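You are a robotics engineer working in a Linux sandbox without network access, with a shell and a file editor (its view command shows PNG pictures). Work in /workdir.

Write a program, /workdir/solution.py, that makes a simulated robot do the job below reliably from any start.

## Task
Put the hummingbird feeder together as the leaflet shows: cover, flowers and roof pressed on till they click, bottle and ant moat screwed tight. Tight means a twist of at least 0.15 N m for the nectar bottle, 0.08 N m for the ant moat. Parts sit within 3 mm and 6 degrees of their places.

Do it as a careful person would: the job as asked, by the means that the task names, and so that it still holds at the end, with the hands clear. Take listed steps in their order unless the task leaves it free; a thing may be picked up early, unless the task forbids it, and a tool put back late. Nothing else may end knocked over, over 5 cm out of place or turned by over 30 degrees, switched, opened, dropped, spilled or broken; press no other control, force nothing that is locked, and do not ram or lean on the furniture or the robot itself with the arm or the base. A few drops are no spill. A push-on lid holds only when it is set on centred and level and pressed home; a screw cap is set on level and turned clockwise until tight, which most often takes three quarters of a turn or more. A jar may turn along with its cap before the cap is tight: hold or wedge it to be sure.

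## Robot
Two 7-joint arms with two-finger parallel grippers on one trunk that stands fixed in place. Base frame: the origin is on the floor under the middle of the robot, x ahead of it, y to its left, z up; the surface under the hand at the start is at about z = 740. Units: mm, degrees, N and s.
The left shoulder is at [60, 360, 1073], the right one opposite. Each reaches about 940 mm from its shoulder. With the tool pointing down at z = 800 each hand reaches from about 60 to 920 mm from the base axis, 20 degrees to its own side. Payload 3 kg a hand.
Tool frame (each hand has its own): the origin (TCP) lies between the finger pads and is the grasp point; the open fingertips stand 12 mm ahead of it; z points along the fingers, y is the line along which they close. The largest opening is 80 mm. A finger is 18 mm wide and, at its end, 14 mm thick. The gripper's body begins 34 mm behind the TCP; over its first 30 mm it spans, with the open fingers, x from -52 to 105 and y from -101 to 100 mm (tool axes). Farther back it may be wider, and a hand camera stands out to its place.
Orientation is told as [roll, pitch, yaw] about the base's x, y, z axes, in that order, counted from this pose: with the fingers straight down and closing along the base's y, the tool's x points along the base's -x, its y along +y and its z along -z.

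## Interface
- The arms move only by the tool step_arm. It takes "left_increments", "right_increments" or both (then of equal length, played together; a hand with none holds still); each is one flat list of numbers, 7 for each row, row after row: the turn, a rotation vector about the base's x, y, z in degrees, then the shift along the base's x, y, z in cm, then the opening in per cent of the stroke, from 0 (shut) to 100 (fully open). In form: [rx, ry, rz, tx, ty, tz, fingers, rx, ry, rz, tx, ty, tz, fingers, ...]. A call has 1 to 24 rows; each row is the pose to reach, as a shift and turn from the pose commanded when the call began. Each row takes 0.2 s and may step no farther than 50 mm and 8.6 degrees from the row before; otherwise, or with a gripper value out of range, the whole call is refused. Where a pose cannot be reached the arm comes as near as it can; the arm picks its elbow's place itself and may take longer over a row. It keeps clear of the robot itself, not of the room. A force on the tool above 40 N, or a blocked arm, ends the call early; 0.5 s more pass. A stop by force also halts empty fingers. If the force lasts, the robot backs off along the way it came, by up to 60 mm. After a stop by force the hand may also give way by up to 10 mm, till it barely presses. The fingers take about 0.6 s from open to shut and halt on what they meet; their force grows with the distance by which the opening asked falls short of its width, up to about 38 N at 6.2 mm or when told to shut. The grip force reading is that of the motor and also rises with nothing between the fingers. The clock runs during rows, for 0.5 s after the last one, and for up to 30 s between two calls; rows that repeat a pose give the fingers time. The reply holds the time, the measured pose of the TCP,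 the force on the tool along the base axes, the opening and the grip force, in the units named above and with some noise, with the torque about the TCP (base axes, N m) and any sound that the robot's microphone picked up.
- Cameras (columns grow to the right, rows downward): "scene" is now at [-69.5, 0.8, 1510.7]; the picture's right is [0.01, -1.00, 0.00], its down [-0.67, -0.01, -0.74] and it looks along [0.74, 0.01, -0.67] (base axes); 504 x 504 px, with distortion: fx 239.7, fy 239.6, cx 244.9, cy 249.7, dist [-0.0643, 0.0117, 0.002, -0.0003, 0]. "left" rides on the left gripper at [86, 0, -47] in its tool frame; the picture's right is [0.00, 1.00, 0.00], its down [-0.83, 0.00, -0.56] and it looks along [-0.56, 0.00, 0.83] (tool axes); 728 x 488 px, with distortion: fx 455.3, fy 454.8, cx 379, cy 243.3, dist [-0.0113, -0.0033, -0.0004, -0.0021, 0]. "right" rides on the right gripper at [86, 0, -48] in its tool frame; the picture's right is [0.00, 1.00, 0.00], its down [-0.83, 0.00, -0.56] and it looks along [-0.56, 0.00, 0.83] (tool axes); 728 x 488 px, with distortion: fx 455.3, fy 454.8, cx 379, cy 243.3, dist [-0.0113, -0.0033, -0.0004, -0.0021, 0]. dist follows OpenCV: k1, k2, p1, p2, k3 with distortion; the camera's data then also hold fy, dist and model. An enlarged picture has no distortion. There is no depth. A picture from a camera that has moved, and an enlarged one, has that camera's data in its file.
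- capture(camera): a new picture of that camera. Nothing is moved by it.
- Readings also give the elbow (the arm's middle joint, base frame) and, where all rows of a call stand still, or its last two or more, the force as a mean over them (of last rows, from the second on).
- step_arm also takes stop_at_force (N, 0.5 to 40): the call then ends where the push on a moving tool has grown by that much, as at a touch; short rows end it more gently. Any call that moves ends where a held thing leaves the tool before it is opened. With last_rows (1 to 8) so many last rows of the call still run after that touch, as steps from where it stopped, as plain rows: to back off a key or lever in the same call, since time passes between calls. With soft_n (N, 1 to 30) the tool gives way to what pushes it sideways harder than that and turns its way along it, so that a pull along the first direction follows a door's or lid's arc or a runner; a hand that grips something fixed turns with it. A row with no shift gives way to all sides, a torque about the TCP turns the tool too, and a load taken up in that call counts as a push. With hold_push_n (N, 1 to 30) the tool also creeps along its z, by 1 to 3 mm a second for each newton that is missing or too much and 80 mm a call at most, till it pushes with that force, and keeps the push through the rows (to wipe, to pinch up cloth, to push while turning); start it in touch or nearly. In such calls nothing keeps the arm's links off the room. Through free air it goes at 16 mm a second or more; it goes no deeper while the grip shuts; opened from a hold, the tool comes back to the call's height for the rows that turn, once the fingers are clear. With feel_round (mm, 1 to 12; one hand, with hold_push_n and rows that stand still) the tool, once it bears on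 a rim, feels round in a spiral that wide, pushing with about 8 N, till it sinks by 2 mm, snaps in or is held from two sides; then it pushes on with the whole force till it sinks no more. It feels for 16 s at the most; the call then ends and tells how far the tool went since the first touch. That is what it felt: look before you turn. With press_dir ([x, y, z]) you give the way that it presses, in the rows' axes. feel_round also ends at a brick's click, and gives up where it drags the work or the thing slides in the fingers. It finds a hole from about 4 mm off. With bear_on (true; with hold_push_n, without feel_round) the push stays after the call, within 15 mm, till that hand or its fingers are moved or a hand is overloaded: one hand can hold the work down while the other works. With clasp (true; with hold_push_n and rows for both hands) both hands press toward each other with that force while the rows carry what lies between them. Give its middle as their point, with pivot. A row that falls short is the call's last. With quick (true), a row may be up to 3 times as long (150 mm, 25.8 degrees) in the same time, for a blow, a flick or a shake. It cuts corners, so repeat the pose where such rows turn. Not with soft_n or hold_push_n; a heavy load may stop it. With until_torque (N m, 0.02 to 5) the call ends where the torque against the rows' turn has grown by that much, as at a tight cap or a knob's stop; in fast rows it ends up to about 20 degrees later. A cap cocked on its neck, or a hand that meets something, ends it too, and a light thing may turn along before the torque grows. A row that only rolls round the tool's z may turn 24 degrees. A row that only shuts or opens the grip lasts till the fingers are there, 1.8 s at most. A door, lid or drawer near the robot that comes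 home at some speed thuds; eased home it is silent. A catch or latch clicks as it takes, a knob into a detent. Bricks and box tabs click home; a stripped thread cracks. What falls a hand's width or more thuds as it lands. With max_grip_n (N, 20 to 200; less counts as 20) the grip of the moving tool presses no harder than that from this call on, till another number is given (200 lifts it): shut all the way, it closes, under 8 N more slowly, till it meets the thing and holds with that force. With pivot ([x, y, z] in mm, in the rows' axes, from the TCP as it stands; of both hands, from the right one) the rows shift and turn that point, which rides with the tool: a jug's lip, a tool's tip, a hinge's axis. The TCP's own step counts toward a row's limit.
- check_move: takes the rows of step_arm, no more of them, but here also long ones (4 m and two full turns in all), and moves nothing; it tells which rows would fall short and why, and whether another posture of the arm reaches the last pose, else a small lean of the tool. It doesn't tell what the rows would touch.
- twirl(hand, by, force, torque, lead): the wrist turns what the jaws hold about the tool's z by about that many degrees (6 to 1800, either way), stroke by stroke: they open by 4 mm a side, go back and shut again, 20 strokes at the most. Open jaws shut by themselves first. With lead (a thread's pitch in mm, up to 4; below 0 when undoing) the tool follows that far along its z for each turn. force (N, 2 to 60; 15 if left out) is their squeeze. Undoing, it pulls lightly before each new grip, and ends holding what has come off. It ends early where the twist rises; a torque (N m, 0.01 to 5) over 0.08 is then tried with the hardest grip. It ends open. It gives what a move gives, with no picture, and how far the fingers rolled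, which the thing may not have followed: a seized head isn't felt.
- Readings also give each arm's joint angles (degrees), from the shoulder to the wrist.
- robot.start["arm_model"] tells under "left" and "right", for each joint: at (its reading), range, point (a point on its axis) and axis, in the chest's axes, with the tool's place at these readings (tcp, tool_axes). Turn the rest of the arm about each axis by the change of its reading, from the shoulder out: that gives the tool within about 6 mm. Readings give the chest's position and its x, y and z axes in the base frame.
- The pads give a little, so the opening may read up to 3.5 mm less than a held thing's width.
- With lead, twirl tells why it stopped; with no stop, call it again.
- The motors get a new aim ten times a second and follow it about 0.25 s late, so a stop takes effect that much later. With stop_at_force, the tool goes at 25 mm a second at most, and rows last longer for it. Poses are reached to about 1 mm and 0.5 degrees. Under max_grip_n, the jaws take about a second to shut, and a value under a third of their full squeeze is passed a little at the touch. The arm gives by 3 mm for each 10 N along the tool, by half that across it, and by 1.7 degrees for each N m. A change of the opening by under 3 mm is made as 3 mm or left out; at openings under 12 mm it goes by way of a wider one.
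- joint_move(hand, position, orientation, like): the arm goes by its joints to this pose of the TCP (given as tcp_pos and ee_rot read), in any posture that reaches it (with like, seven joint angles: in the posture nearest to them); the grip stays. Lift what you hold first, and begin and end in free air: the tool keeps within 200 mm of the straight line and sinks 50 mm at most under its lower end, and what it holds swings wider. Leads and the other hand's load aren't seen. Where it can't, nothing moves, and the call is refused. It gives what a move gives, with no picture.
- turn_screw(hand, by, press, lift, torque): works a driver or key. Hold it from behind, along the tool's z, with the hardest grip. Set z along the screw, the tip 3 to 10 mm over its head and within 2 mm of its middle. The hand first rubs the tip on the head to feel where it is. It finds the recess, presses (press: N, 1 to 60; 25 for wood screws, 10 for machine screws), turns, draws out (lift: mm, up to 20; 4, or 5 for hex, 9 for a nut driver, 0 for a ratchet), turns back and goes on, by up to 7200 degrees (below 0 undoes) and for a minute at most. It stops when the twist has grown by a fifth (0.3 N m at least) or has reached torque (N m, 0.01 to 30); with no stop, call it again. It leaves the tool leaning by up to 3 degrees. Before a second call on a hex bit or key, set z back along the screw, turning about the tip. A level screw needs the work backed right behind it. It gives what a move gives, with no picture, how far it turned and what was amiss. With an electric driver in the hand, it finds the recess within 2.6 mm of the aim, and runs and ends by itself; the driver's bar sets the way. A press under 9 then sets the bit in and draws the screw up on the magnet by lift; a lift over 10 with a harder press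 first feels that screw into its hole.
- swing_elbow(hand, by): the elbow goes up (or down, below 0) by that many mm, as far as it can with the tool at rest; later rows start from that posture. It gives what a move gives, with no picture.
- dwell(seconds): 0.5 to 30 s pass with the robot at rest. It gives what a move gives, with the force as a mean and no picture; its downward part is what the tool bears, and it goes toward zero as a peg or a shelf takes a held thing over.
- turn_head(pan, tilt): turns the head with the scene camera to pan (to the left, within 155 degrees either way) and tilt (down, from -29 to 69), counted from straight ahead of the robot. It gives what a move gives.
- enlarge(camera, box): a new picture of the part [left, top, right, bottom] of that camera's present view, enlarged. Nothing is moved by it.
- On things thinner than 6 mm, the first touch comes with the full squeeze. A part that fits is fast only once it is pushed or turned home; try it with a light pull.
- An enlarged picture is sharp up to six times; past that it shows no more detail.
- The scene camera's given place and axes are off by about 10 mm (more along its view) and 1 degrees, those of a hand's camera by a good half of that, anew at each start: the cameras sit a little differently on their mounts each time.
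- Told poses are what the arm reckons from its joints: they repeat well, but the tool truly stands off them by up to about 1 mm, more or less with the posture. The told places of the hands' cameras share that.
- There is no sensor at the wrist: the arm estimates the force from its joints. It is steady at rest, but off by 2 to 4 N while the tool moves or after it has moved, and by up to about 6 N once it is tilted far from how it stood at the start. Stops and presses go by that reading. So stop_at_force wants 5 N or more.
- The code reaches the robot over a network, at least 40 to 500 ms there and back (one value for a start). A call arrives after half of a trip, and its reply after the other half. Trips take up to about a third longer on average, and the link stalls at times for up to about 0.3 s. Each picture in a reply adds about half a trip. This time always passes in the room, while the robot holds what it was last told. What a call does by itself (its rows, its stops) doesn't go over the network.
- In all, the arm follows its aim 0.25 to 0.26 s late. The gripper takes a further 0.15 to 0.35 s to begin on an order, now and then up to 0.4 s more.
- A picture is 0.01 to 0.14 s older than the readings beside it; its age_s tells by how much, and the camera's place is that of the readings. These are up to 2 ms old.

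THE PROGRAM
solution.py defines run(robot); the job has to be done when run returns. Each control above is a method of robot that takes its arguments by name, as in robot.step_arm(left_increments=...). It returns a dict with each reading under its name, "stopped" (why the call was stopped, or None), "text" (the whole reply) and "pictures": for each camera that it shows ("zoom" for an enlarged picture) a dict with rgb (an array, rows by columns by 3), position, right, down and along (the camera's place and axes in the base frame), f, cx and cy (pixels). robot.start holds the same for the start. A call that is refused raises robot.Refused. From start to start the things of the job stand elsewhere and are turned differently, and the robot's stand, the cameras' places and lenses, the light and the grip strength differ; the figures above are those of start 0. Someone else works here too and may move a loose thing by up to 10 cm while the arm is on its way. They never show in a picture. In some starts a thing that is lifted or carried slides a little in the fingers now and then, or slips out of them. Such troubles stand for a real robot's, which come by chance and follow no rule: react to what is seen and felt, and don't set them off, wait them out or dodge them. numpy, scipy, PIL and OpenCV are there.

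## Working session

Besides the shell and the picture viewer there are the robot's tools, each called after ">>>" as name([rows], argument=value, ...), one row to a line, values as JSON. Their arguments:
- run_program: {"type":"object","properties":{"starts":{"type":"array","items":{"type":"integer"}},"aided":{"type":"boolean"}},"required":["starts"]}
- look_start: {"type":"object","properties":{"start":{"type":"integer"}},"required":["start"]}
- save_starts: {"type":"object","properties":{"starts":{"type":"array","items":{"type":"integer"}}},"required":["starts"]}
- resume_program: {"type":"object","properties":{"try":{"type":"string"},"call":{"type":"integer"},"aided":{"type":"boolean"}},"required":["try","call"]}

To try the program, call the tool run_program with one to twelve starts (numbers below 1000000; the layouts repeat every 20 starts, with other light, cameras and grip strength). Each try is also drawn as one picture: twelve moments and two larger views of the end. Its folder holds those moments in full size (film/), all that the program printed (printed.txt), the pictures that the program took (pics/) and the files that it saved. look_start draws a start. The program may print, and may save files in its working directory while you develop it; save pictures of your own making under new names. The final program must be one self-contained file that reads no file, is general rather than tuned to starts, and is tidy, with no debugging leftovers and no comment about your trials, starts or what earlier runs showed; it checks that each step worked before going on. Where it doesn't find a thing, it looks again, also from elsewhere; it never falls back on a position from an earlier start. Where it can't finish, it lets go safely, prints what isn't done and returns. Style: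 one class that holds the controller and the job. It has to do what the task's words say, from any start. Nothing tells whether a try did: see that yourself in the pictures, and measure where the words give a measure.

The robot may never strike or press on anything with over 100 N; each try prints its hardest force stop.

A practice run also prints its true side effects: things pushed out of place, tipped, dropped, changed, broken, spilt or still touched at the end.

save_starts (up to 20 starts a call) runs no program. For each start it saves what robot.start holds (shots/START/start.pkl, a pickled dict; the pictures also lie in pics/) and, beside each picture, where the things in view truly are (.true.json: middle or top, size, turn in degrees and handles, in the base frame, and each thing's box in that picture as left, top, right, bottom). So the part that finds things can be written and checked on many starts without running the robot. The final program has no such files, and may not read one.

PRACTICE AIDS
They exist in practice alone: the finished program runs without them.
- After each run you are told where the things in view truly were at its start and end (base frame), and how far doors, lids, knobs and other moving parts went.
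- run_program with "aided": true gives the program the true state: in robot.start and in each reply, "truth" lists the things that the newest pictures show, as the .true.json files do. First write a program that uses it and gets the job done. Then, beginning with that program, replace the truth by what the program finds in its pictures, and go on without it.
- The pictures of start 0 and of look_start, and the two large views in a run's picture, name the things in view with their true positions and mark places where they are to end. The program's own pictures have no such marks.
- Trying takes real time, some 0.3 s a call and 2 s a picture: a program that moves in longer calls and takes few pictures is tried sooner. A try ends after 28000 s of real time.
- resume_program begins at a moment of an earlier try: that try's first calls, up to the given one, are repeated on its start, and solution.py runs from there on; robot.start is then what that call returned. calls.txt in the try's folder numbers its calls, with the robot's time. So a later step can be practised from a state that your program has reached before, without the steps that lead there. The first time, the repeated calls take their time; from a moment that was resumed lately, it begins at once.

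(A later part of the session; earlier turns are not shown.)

View /workdir/pics/a.png

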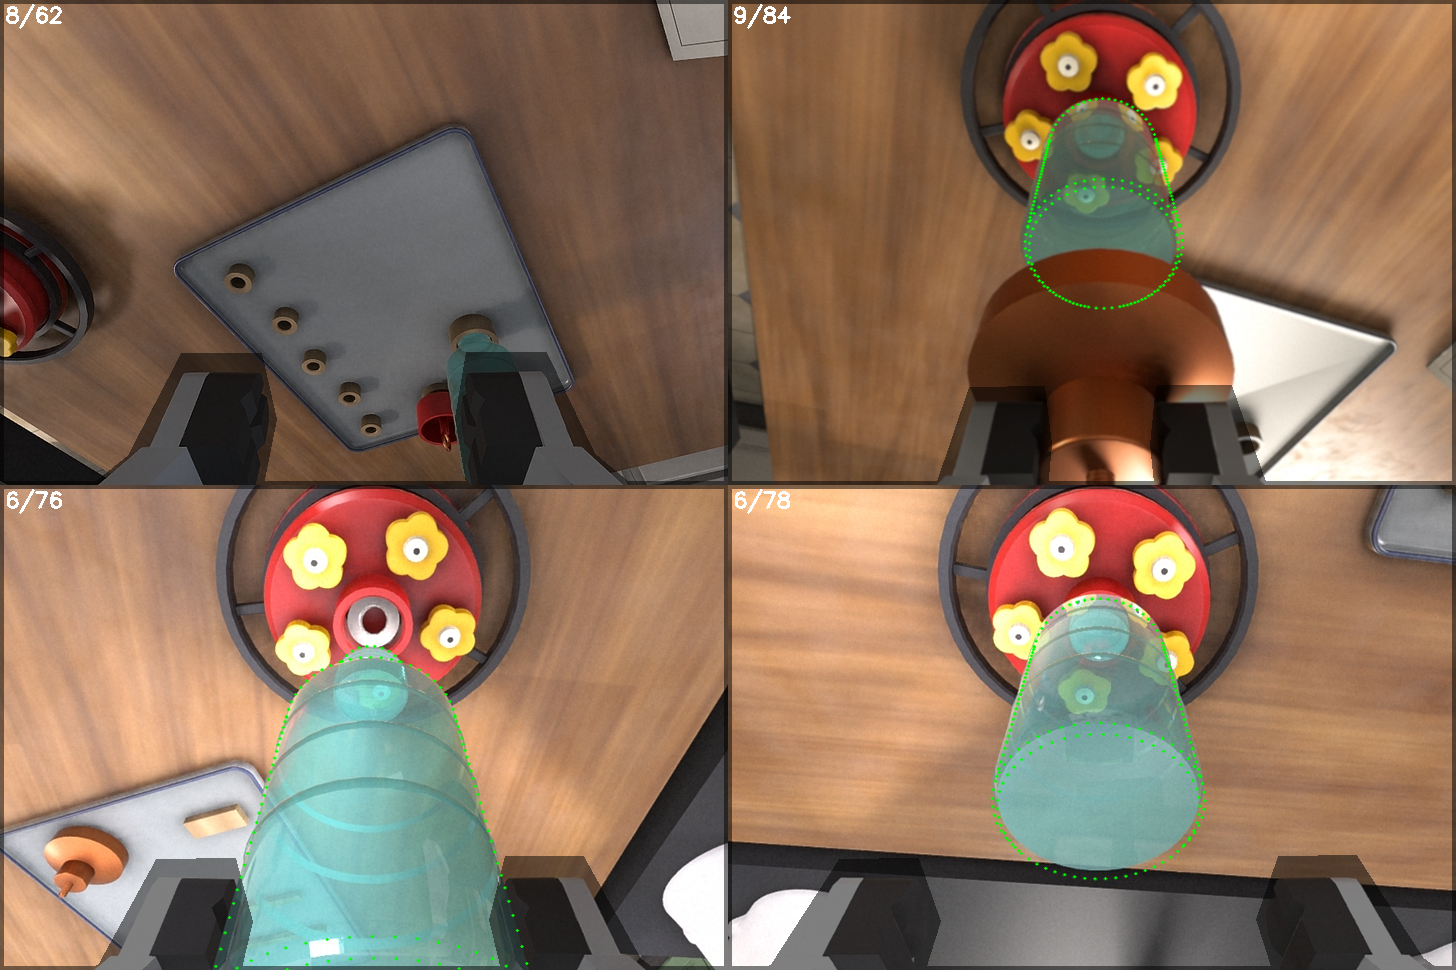

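```bash
cd /workdir && wc -l src/*.py
```

```text
   90 src/a_geom.py
  124 src/b_shapes.py
  362 src/c_vision.py
  159 src/d_plan.py
  766 src/e_job.py
 1501 total
```

```bash
cd /workdir && cat src/a_geom.py src/b_shapes.py
```

```text
"""Put the hummingbird feeder together with two arms and their hand cameras.

Lengths are in mm and angles in degrees. A pose is a 4 x 4 matrix in the base
frame; a part's own frame has its origin under its foot and z along its axis.
"""
from copy import copy
from itertools import product
from types import SimpleNamespace

import cv2
import numpy as np
from scipy.spatial import cKDTree
from scipy.spatial.transform import Rotation

# ------------------------------------------------------------------ geometry

UP = np.array([0.0, 0.0, 1.0])
POINT_DOWN = np.diag([-1.0, 1.0, -1.0, 1.0])
TABLE = 740.0
SHOULDER = {"left": np.array([60.0, 360.0, 1073.0]), "right": np.array([60.0, -360.0, 1073.0])}
MIDDLE_TWIST = {"left": -45.0, "right": 45.0}


def pose(place=(0, 0, 0), turn=(0, 0, 0)):
    """The pose with this origin and this rotation vector."""
    result = np.eye(4)
    result[:3, :3] = Rotation.from_rotvec(turn, degrees=True).as_matrix()
    result[:3, 3] = place
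    return result


def spin(angle):
    return pose(turn=(0, 0, angle))


def rise(height):
    return pose((0, 0, height))


def tool_pose(place, yaw=0.0, lean=(0, 0, 0)):
    return pose(place, lean) @ spin(yaw) @ POINT_DOWN


def inverse(frame):
    return np.linalg.inv(frame)


def swivelled(frame, turn):
    """The frame turned about its own origin by this rotation vector in base axes."""
    return pose(frame[:3, 3], turn) @ pose(-frame[:3, 3]) @ frame


def carried(frame, points):
    return np.asarray(points, float) @ frame[:3, :3].T + frame[:3, 3]


def length(vectors):
    return np.linalg.norm(vectors, axis=-1)


def unit(vectors):
    return vectors / np.maximum(length(vectors), 1e-9)[..., None]


def wrapped(angle, period=360.0):
    return (angle + period / 2) % period - period / 2


def bearing(vector):
    return np.degrees(np.arctan2(vector[1], vector[0]))


def lean_of(axis):
    """The shortest turn that takes the vertical to this axis."""
    return unit(np.cross(UP, axis)) * np.degrees(np.arccos(np.clip(axis[2], -1, 1)))


def tilt_of(frame):
    return np.degrees(np.arccos(np.clip(frame[2, 2], -1, 1)))


def turn_between(first, second):
    return Rotation.from_matrix(second[:3, :3] @ first[:3, :3].T).as_rotvec(degrees=True)


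def around(radius, count, height=0.0):
    angles = np.linspace(0, 2 * np.pi, count, endpoint=False)
    return np.c_[radius * np.cos(angles), radius * np.sin(angles), np.full(count, height)]


# -------------------------------------------------------------------- shapes

GRAIN = 4  # cells per mm in the cross-section of a turned solid


def turned(outline, colour, centre=(0, 0, 0)):
    """A solid of revolution from its (radius, height) outline, given anticlockwise."""
    outline = np.array(outline, float)
    section = np.zeros(np.ceil((outline.max(0)[::-1] + 3) * GRAIN).astype(int), np.uint8)
    corners = outline + [0, 1] - [2, 0] * (outline[:, :1] == 0)
    cv2.fillPoly(section, [np.round(corners * GRAIN * 16).astype(np.int32)], 1, shift=4)
    section = cv2.erode(section, np.ones((3, 3), np.uint8)) > 0
    heart = UP * (outline[:, 1].min() + outline[:, 1].max()) / 2
    return SimpleNamespace(outline=outline, colour=colour, centre=np.array(centre, float),
                           section=section, heart=heart + centre,
                           radius=length(outline - heart[1:]).max())


def tube(inner, outer, bottom, top):
    return [(inner, bottom), (outer, bottom), (outer, top), (inner, top)]


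def within(solid, points):
    local = points - solid.centre
    rows, columns = solid.section.shape
    row = np.clip((local[..., 2] + 1) * GRAIN + 0.5, 0, rows - 1).astype(int)
    column = np.minimum(np.hypot(local[..., 0], local[..., 1]) * GRAIN + 0.5, columns - 1)
    return solid.section[row, column.astype(int)]


def panel(low, high, colour=None):
    """A rectangle between two opposite corners, with one side along y; bare edges if no colour."""
    corners = [low, (low[0], high[1], low[2]), high, (high[0], low[1], high[2])]
    return SimpleNamespace(corners=np.array(corners, float), colour=colour)


def spaced(start, end, spacing):
    count = max(1, round(length(end - start) / spacing))
    return start + np.outer((np.arange(count) + 0.5) / count, end - start)


def shape(solids, spacing, panels=(), lines=(), period=None, extras=()):
    """A thing made of turned solids, panels and straight edges, sampled for matching."""
    edges, tangents, skin, colours = [], [], [], []
    lines = list(lines)
    for solid in solids:
        merged = [other for other in solids if other is not solid and other.colour == solid.colour]
        for (r0, z0), (r1, z1) in zip(solid.outline, np.roll(solid.outline, -1, 0)):
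            if r0 > 0:
                ring = around(r0, max(10, int(2 * np.pi * r0 / spacing)), z0)
                for other in merged:
                    for step in (-0.6, 0.6):
                        ring = ring[~within(other, ring + solid.centre + step * UP)]
                edges.append(ring + solid.centre)
                tangents.append(unit(np.cross(UP, ring)))
            bands = round(np.hypot(r1 - r0, z1 - z0) / (2 * spacing) + 0.2) if r0 + r1 else 0
            for share in (np.arange(bands) + 0.5) / max(bands, 1):
                radius, height = r0 + share * (r1 - r0), z0 + share * (z1 - z0)
                ring = around(radius, max(3, int(np.pi * radius / spacing)), height)
                skin.append(ring + solid.centre)
                colours += [solid.colour] * len(ring)
    for flat in panels:
        lines += zip(flat.corners, np.roll(flat.corners, -1, 0))
        first, second, _, last = flat.corners
        for point in spaced(first, last, 2 * spacing) if flat.colour else ():
            skin.append(spaced(point, point + second - first, 2 * spacing))
            colours += [flat.colour] * len(skin[-1])
    for start, end in lines:
        edges.append(spaced(start, end, min(spacing, length(end - start) / 10)))
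        tangents.append(np.tile(unit(end - start), (len(edges[-1]), 1)))
    bulk = np.vstack([*edges, *skin, *extras])
    edges = np.vstack(edges)
    centre = UP * edges[:, 2].max() / 2
    return SimpleNamespace(solids=solids, spacing=spacing, period=period, edges=edges,
                           tangents=np.vstack(tangents), skin=np.vstack(skin), bulk=bulk,
                           colours=np.array(colours), centre=centre, height=bulk[:, 2].max(),
                           radius=length(edges - centre).max(), girth=length(edges[:, :2]).max())


PORTS = around(39.5, 5)
PLATE = turned([(0, 0), (52.5, 0), (52.5, 5.8), (57.5, 5.8), (57.5, 11), (53.7, 14.1), (19.4, 14.1),
                (19.4, 36), (15.8, 36), (14.5, 34.7), (14.5, 15), (0, 15)], "red")
BOSS = [(4.8, 14.1), (9, 14.1), (9, 17), (6, 17), (4.8, 15.8)]
STEM = [(0, 0), (3.2, 0), (4.4, 1.2), (4.4, 9), (7.8, 9), (10.4, 12.4), (0, 12.4)], "yellow"
HEAD = tube(0, 14.3, 12.4, 19.6), "yellow"
EYE = [(0, 19.6), (5.9, 19.6), (5.1, 22.6), (1.55, 24.3), (0, 24.3)], "white"
COVERS = [  # by the number of flowers that are in
    shape([PLATE] + [turned(BOSS, "red", port) for port in PORTS[count:]]
          + [turned(*solid, port + 8 * UP) for port in PORTS[:count] for solid in (HEAD, EYE)],
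          3, period=360 if count % 5 else 72) for count in range(6)]
SPOKES = [carried(spin(72 * k), [(64, side, 5.5), (79.5, side, 5.5)])
          for k in range(5) for side in (-2.8, 2.8)]
SOCKETS = [(-82, 112, 0), (-76, 56, 0), (-82, 0, 0), (-76, -56, 0), (-82, -112, 0)]
TRAY = [panel((-125, -150, 10.5), (125, 150, 10.5)), panel((-121, -146, 11), (121, 146, 11))]
FLOOR = panel((-119, -144, 4), (119, 144, 4), "grey")
SHAPES = {
    "basin": shape([turned([(0, 0), (64, 0), (64, 10.3), (55.6, 10.3), (55.3, 33.7),
                            (53.4, 33.7), (53.4, 4), (0, 4)], "red")], 4),
    "ring": shape([turned([(80.5, 0), (87.7, 0), (87.7, 11), (82.1, 11), (80.5, 9.4)], "black"),
                   turned([(56.9, 0), (62.8, 0), (62.8, 8), (58, 8), (56.9, 6.9)], "black")],
                  5, lines=SPOKES, period=72),
    "cover": COVERS[0],
    "flower": shape([turned(*STEM), turned(*EYE)]
                    + [turned(tube(0, 7.5, 12.4, 19.6), "yellow", petal)
                       for petal in around(7.3, 5)], 1.3, period=72),
    "washer": shape([turned(tube(7.2, 13.56, 0, 5.2), "white")], 1.5),
    "bottle": shape([turned([(0, 0), (13, 0), (13, 22), (27.6, 40.6), (27.6, 126), (25.9, 128),
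                             (0, 128)], "teal")], 3),
    "roof": shape([turned([(0, 0), (31.85, 0), (31.85, 12.2), (12.85, 20.2), (12.85, 33.7),
                           (3, 33.7), (3, 46), (0, 46)], "copper")], 2.5),
    "moat": shape([turned([(0, 0), (12, 0), (12, 16), (24.85, 16), (24.85, 40), (21.85, 40),
                           (21.85, 19.5), (4, 19.5), (4, 44), (0, 44)], "red")], 2.5,
                  extras=[around(10, 12, 53), around(5, 8, 62)]),
    "flower tray": shape([turned(tube(5.3, 10.5, 4, 18.6), "brown", socket) for socket in SOCKETS]
                         + [turned(tube(14, 20, 4, 22), "brown", (60, -35, 0)),
                            turned(tube(13, 19, 4, 19), "brown", (0, -105, 0))],
                         4, [*TRAY, FLOOR], period=360),
    "perch tray": shape([], 4, [*TRAY, FLOOR, panel((-95, -110, 12), (-45, -90, 12), "brown"),
                                panel((-94, 11, 12), (94, 19, 12), "brown"),
                                panel((-94, 71, 12), (94, 79, 12), "brown")], period=360),
    "leaflet": shape([], 8, [panel((0, -211, 0), (132, 211, 266), "grey")], period=120),
}
```

```bash
cd /workdir && cat src/c_vision.py
```

```text
# -------------------------------------------------------------------- vision


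def body(kind, frame):
    return SimpleNamespace(kind=kind, shape=SHAPES[kind], pose=frame, merit=0.0, fitted=False)


def placed(thing, frame):
    return SimpleNamespace(**{**vars(thing), "pose": frame})


def middle(thing):
    return carried(thing.pose, thing.shape.centre)


def ramp(values, low, high):
    return np.clip((values - low) / (high - low), 0, 1)


def colour_maps(rgb):
    """For each colour of the kit, how well each pixel agrees with it (0 to 1)."""
    smooth = cv2.GaussianBlur(rgb.astype(np.float32) / 255, (0, 0), 1.0)
    hue, saturation, value = cv2.split(cv2.cvtColor(smooth, cv2.COLOR_RGB2HSV))

    pallor = smooth.min(2)
    contrast = pallor / (cv2.blur(pallor, (81, 81)) + 0.01)

    def near(wanted, width, slope):
        return ramp(abs(wrapped(hue - wanted)), width + slope, width)

    return {
        "red": near(358, 12, 5) * ramp(saturation, 0.35, 0.5),
        "yellow": near(46, 12, 5) * ramp(saturation, 0.4, 0.55),
        "teal": near(167, 35, 20) * ramp(saturation, 0.08, 0.18),
        "copper": near(20, 7, 6) * ramp(saturation, 0.42, 0.56),
        "brown": near(30, 15, 10) * ramp(saturation, 0.12, 0.25),
        "white": ramp(saturation, 0.5, 0.3) * ramp(contrast, 1.0, 1.2),
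        "grey": ramp(saturation - 0.15 * near(230, 50, 30), 0.25, 0.15) * ramp(value, 0.15, 0.28),
        "black": ramp(saturation, 0.4, 0.25) * ramp(value, 0.75, 0.4),
    }


def told_pose(picture):
    camera = np.eye(4)
    camera[:3] = np.column_stack([picture[key] for key in ("right", "down", "along", "position")])
    return camera


def make_view(picture, tool, mount, opening):
    """A picture made ready for matching; mount is the camera's pose in the tool frame."""
    image = cv2.GaussianBlur(np.sqrt(picture["rgb"].astype(np.float32) / 255), (0, 0), 0.9)
    dx, dy = (cv2.Sobel(image, -1, *order, scale=1 / 8) for order in ((1, 0), (0, 1)))
    direction = np.dstack([(dx * dx - dy * dy).sum(2), 2 * (dx * dy).sum(2)])
    strength = length(direction)[..., None]
    view = SimpleNamespace(
        camera=tool @ mount, image=image, focal=picture["f"],
        centre=np.array([picture["cx"], picture["cy"]]), colours=colour_maps(picture["rgb"]),
        directions=direction / (strength + 0.015 ** 2), free=np.zeros(image.shape[:2], np.uint8))
    view.free[4:-4, 4:-4] = 1
    for side in (-1, 1):
        for outline in ([(0, 13), (16, 13), (17, -8), (0, -8)],
                        [(2, -8), (17, -8), (30, -26), (30, -40), (2, -40)]):
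            corners = [(x, side * (opening / 2 + y - 0.5), z) for y, z in outline for x in (-11, 11)]
            blank(view.free, view, carried(tool, corners))
    return view


def blank(image, view, points):
    """Clear the part of the image that these points span."""
    pixels = np.clip(project(view, points)[0], -9999, 9999)
    cv2.fillConvexPoly(image, cv2.convexHull(pixels.astype(np.int32)), 0)


def project(view, points):
    """The pixels of these points, and how many pixels a mm covers there."""
    local = (points - view.camera[:3, 3]) @ view.camera[:3, :3]
    scale = view.focal / np.maximum(local[..., 2], 1.0)
    return local[..., :2] * scale[..., None] + view.centre, scale


def on_level(view, pixels, height):
    """Where the rays through these pixels meet the level plane at this height."""
    rays = np.c_[(pixels - view.centre) / view.focal, np.ones(len(pixels))] @ view.camera[:3, :3].T
    eye = view.camera[:3, 3]
    return eye + rays * ((height - eye[2]) / np.minimum(rays[:, 2], -1e-3))[:, None]


def sample(image, pixels, mode=cv2.INTER_LINEAR):
    count = pixels.size // 2
    grid = np.zeros((count // 256 + 1, 256, 2), np.float32)
    grid.reshape(-1, 2)[:count] = np.clip(pixels.reshape(-1, 2), -9999, 9999)
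    values = cv2.remap(image, grid, None, mode, borderMode=cv2.BORDER_CONSTANT)
    return values.reshape(-1, *image.shape[2:])[:count].reshape(pixels.shape[:-1] + image.shape[2:])


def hidden(points, eye, things):
    """Which points are screened from the eye by these things."""
    screened = np.zeros(len(points), bool)
    for thing in things:
        back = inverse(thing.pose)
        starts = carried(back, points)
        rays = unit(carried(back, eye) - starts)
        for solid in thing.shape.solids:
            offsets = solid.heart - starts
            nearest = (offsets * rays).sum(1)
            half = np.sqrt(np.maximum(solid.radius ** 2 - length(offsets) ** 2 + nearest ** 2, 0))
            meets = np.flatnonzero((half > 0) & (nearest + half > 0.6) & ~screened)
            if len(meets):
                steps = np.linspace(np.maximum(nearest - half, 0.6)[meets], (nearest + half)[meets],
                                    int(np.clip(2 * solid.radius, 20, 120)), axis=1)
                path = starts[meets, None] + rays[meets, None] * steps[..., None]
                screened[meets] = within(solid, path).any(1)
    return screened


def contour(thing, view, others=()):
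    """The thing's edges and flanks that the camera can see: points and tangents."""
    eye = view.camera[:3, 3]
    points, tangents = [thing.shape.edges], [thing.shape.tangents]
    for solid in thing.shape.solids:
        x, y, z = carried(inverse(thing.pose), eye) - solid.centre
        for (r0, z0), (r1, z1) in zip(solid.outline, np.roll(solid.outline, -1, 0)):
            count = int(np.hypot(r1 - r0, z1 - z0) / thing.shape.spacing)
            if z1 <= z0 or count < 2:
                continue
            cosine = (r0 + (r1 - r0) / (z1 - z0) * (z - z0)) / max(np.hypot(x, y), 1e-6)
            for side in (-1, 1) if abs(cosine) < 1 else ():
                angle = np.arctan2(y, x) + side * np.arccos(cosine)
                ends = [(r * np.cos(angle), r * np.sin(angle), h) for r, h in ((r0, z0), (r1, z1))]
                points.append(np.linspace(*ends, count + 2)[1:-1] + solid.centre)
                tangents.append(np.tile(unit(np.subtract(*ends)), (count, 1)))
    points = carried(thing.pose, np.vstack(points))
    seen = ~hidden(points, eye, [thing, *others])
    return points[seen], np.vstack(tangents)[seen] @ thing.pose[:3, :3].T


def skin(thing, view, others=()):
    """Points of the thing's surface that the camera can see, and their colours."""
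    points = carried(thing.pose, thing.shape.skin)
    seen = ~hidden(points, view.camera[:3, 3], [thing, *others])
    return points[seen], thing.shape.colours[seen]


def normals_of(view, points, tangents):
    along = unit(project(view, points + 0.1 * tangents)[0] - project(view, points)[0])
    return np.stack([along[..., 1], -along[..., 0]], -1)


def match_edges(view, points, tangents, reach):
    """For each contour point, the offset across it to the picture's edge, and a weight."""
    pixels, scale = project(view, points)
    normals = normals_of(view, points, tangents)
    window = np.maximum(reach * scale, 2.0)
    steps = np.linspace(-1.2, 1.2, 37)
    across = pixels[:, None] + normals[:, None] * np.outer(window, steps)[..., None]
    beside = normals[:, None, ::-1] * [-1.2, 1.2]
    profile = sum(sample(view.image, across + k * beside) for k in (-1, 0, 1)) / 3
    slope = length(profile[:, 2:] - profile[:, :-2]) / (window * (steps[2] - steps[0]))[:, None]
    peaks = (slope[:, 1:-1] >= slope[:, 2:]) & (slope[:, 1:-1] > slope[:, :-2])
    best = (peaks * slope[:, 1:-1] * np.exp(-steps[2:-2] ** 2)).argmax(1)
    rows = np.arange(len(points))
    before, peak, after = (slope[rows, best + k] for k in range(3))
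    shift = np.clip(0.5 * (before - after) / (before - 2 * peak + after - 1e-9), -1, 1)
    offsets = (steps[best + 2] + shift * (steps[1] - steps[0])) * window
    found = pixels + normals * offsets[:, None]
    doubled = np.c_[normals[:, 0] ** 2 - normals[:, 1] ** 2, 2 * normals.prod(1)]
    aligned = (unit(sample(view.directions, found)) * doubled).sum(1)
    free = sample(view.free, pixels, cv2.INTER_NEAREST) * sample(view.free, found, cv2.INTER_NEAREST)
    weights = peaks[rows, best] * ramp(peak, 0.003, 0.025) * ramp(aligned, 0.3, 0.8) * free
    return SimpleNamespace(points=points, pixels=pixels, scale=scale, normals=normals,
                           offsets=offsets, weights=weights, free=free > 0)


def fit(thing, views, slack, others=(), axes=None, reach=2.5, shifts=None):
    """Lay the thing's contour on the edges in the views.

    slack is how far it may be from its present pose: three shifts and three turns, about its
    middle or in the given frame. Given the shifts at which each view shows the thing, the camera's pose on its
    hand is adjusted to explain them, and that correction is returned.
    """
    axes, centre = (np.eye(3), middle(thing)) if axes is None else (axes[:3, :3], axes[:3, 3])
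    mount_slack = np.array([4, 4, 7, 0.7, 0.7, 0.7]) * (1e-4 if shifts is None else 1)
    spread = np.r_[slack, mount_slack, [0.3] * 3 * len(views)]
    start, cameras = thing.pose, [view.camera for view in views]
    state = np.zeros(len(spread))
    state[12:] = 0 if shifts is None else np.ravel(shifts)
    for window in reach * np.array([1, 0.7, 0.5, 0.35, 0.25, 0.2, 0.2]):
        matrix, vector = np.diag(spread ** -2.0), -state / spread ** 2
        for k, view in enumerate(views):
            points, tangents = contour(thing, view, others)
            if len(points) < 8:
                continue
            own = slice(12 + 3 * k, 15 + 3 * k)
            found = match_edges(view, points + state[own], tangents, window)
            turn, eye = view.camera[:3, :3], view.camera[:3, 3]
            depthwise = -((found.pixels - view.centre) * found.normals).sum(1) / view.focal
            pull = np.c_[found.normals, depthwise] @ turn.T
            rows = np.zeros((len(points), len(state)))
            rows[:, :3], rows[:, own], rows[:, 6:9] = pull @ axes, pull, -pull @ turn
            rows[:, 3:6] = np.radians(np.cross(points - centre - axes @ state[:3], pull)) @ axes
            rows[:, 9:12] = -np.radians(np.cross(points - eye, pull)) @ turn
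            rows *= found.scale[:, None]
            tolerance = np.maximum(0.4 * window * found.scale, 0.6)
            weights = found.weights / (1 + (found.offsets / tolerance) ** 2)
            weights *= min(1, 60 / max(found.weights.sum(), 1)) / 0.5 ** 2
            matrix += rows.T @ (rows * weights[:, None])
            vector += rows.T @ (weights * found.offsets)
        state += np.linalg.solve(matrix, vector)
        thing.pose = pose(centre + axes @ state[:3], axes @ state[3:6]) @ pose(-centre) @ start
        for view, camera in zip(views, cameras):
            view.camera = camera @ pose(state[6:9], state[9:12])
    return pose(state[6:9], state[9:12])


def merit(thing, view, others=()):
    """How well the view bears the thing out by its edges and colours, from 0 to 1."""
    points, tangents = contour(thing, view, others)
    spots, colours = skin(thing, view, others)
    if len(points) < 8 or len(spots) < 4:
        return 0.0
    found = match_edges(view, points, tangents, 0.6)
    pixels = project(view, spots)[0]
    free = sample(view.free, pixels, cv2.INTER_NEAREST) > 0
    close = ramp(abs(found.offsets) / np.maximum(0.5 * found.scale, 1.2), 1.5, 0.7)
    matching = sum((sample(view.colours[name], pixels) * (colours == name))[free].sum()
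                   for name in set(colours))
    borne_out = (np.sqrt(found.weights) * close).sum() / (found.free.sum() + 0.02 * len(points) + 3)
    return borne_out * np.sqrt(matching / (free.sum() + 1))


def exposure(thing, view, others=()):
    """The share of the thing's contour that is in the picture and not behind others."""
    points = contour(thing, view)[0]
    free = sample(view.free, project(view, points)[0], cv2.INTER_NEAREST) > 0
    return np.sum(~hidden(points[free], view.camera[:3, 3], others)) / max(len(points), 1)


def distinct(thing, view, others):
    """Whether the thing is neither mostly behind others nor a mere patch of something yellow."""
    halo = project(view, middle(thing) + around(1.7 * thing.shape.radius, 24))[0]
    return (exposure(thing, view, others) > 0.4 * exposure(thing, view)
            and sample(view.colours["yellow"], halo).mean() < 0.6)


def resting(kind, tilt, heading, level):
    """The pose of a part that rests on this level, tipped by tilt, its middle over the origin."""
    frame = spin(heading) @ pose(turn=(0, -tilt, 0))
    frame[:2, 3] = -carried(frame, SHAPES[kind].centre)[:2]
    frame[2, 3] = level - carried(frame, SHAPES[kind].edges)[:, 2].min()
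    return frame


def turns_of(model):
    """Turns about the shape's own axis that cover the ways it can look."""
    step = np.clip(200 / model.radius, 4, 18)
    return np.arange(-model.period / 2, model.period / 2, step) if model.period else [0]


def rests(kind, level, tilts):
    """The ways in which a part can rest on a level with these tilts."""
    model = SHAPES[kind]
    frames = []
    for tilt in tilts:
        swing = model.radius * np.sin(np.radians(tilt))
        headings = np.arange(0, 360, min(15, 600 / swing)) if tilt % 180 else turns_of(model)
        frames += [resting(kind, tilt, heading, level) for heading in headings]
    return frames


def disc(radius, step):
    line = step * np.arange(-(radius // step), radius // step + 1)
    grid = np.stack(np.meshgrid(line, line, [0.0]), -1).reshape(-1, 3)
    return grid[length(grid) <= radius]


def thinned(count, most):
    return np.unique(np.linspace(0, count - 1, min(count, most)).astype(int))


def scan(model, view, frames, shifts, step, others=()):
    """Try each frame at each shift; gives scores by frame and shift."""
    anchor = shifts.mean(0)
    blur = max(0.4 * step * project(view, frames[0][:3, 3] + anchor)[1], 0.6)
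    field = cv2.GaussianBlur(view.directions * view.free[..., None], (0, 0), blur)
    field *= 1 / max(np.percentile(length(field[::3, ::3]), 99), 0.1)
    scores = np.zeros((len(frames), len(shifts)))
    for score, frame in zip(scores, frames):
        thing = placed(model, pose(anchor) @ frame)
        points, tangents = contour(thing, view, others)
        spots, colours = skin(thing, view, others)
        if len(points) < 8 or len(spots) < 4:
            continue
        tint, seen = 0.0, 4.0
        for k in thinned(len(spots), 36):
            pixels = project(view, spots[k] - anchor + shifts)[0][None]
            free = sample(view.free, pixels, cv2.INTER_NEAREST)[0]
            tint, seen = tint + free * sample(view.colours[colours[k]], pixels)[0], seen + free
        tint /= seen
        likely = np.argsort(-tint)[:max(150, 9000 // len(frames))]
        likely = likely[tint[likely] >= 0.4 * tint.max()]
        chosen = thinned(len(points), 180)
        moved = points[chosen, None] - anchor + shifts[likely]
        normals = normals_of(view, moved, tangents[chosen, None])
        pixels = project(view, moved)[0]
        doubled = np.stack([normals[..., 0] ** 2 - normals[..., 1] ** 2, 2 * normals.prod(-1)], -1)
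        seen = sample(view.free, pixels, cv2.INTER_NEAREST).sum(0) + 0.15 * len(chosen)
        score[likely] = (sample(field, pixels) * doubled).sum((0, 2)) / seen * (0.3 + tint[likely])
    return scores


def recognise(model, view, frames, shifts, step, slack, others=(), axes=None, tries=4):
    """The best fit to the view that grows out of the most promising frames and shifts."""
    scores = scan(model, view, frames, shifts, step, others)
    best = None
    for k in np.argsort(-scores.max(1))[:tries]:
        thing = placed(model, pose(shifts[scores[k].argmax()]) @ frames[k])
        fit(thing, [view], slack, others, axes, reach=1.2 * step)
        thing.merit = merit(thing, view, others)
        if best is None or thing.merit > best.merit:
            best = thing
    return best


def peaks(scores, places, apart, count):
    """The best places that lie this far apart."""
    scores, found = scores.copy(), []
    while len(found) < count and scores.max() > 0:
        found.append(places[scores.argmax()])
        scores[length(places - found[-1]) < apart] = 0
    return found


def candidates(kind, view, level, tilts, count, others):
    """The likeliest poses of this kind of thing anywhere in the view."""
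    model = body(kind, np.eye(4))
    step = np.clip(model.shape.radius / 12, 3, 9)
    grid = np.stack(np.meshgrid(np.arange(200, 1050, step), np.arange(-650, 900, step), [0.0]), -1)
    grid = grid[sample(view.free, project(view, grid + level * UP)[0], cv2.INTER_NEAREST) > 0]
    if not len(grid):
        return []
    frames = rests(kind, level, tilts[:1]) + rests(kind, level, tilts[1:2])[::3]
    unexplained = copy(view)
    unexplained.colours = {name: image.copy() for name, image in view.colours.items()}
    for other in others:
        if other.kind not in FURNISHINGS and exposure(other, view):
            for solid in other.shape.solids:
                rims = np.vstack([around(radius, 16, height) for radius, height in solid.outline])
                blank(unexplained.colours[solid.colour], view, carried(other.pose, rims + solid.centre))
    scores = scan(model, unexplained, frames, grid, step).max(0)
    return [recognise(model, view, rests(kind, level, tilts), place + disc(3 * step, step / 2),
                      step / 2, resting_slack(kind), others, tries=3)
            for place in peaks(scores, grid, min(model.shape.radius, 60), count)]


def resting_slack(kind):
    return [9, 9, 0.1, 0.01, 0.01, 5] if kind in FURNISHINGS else [6, 6, 4, 3, 3, 10]


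def uprighted(frame):
    return swivelled(frame, -lean_of(frame[:3, 2]))
```

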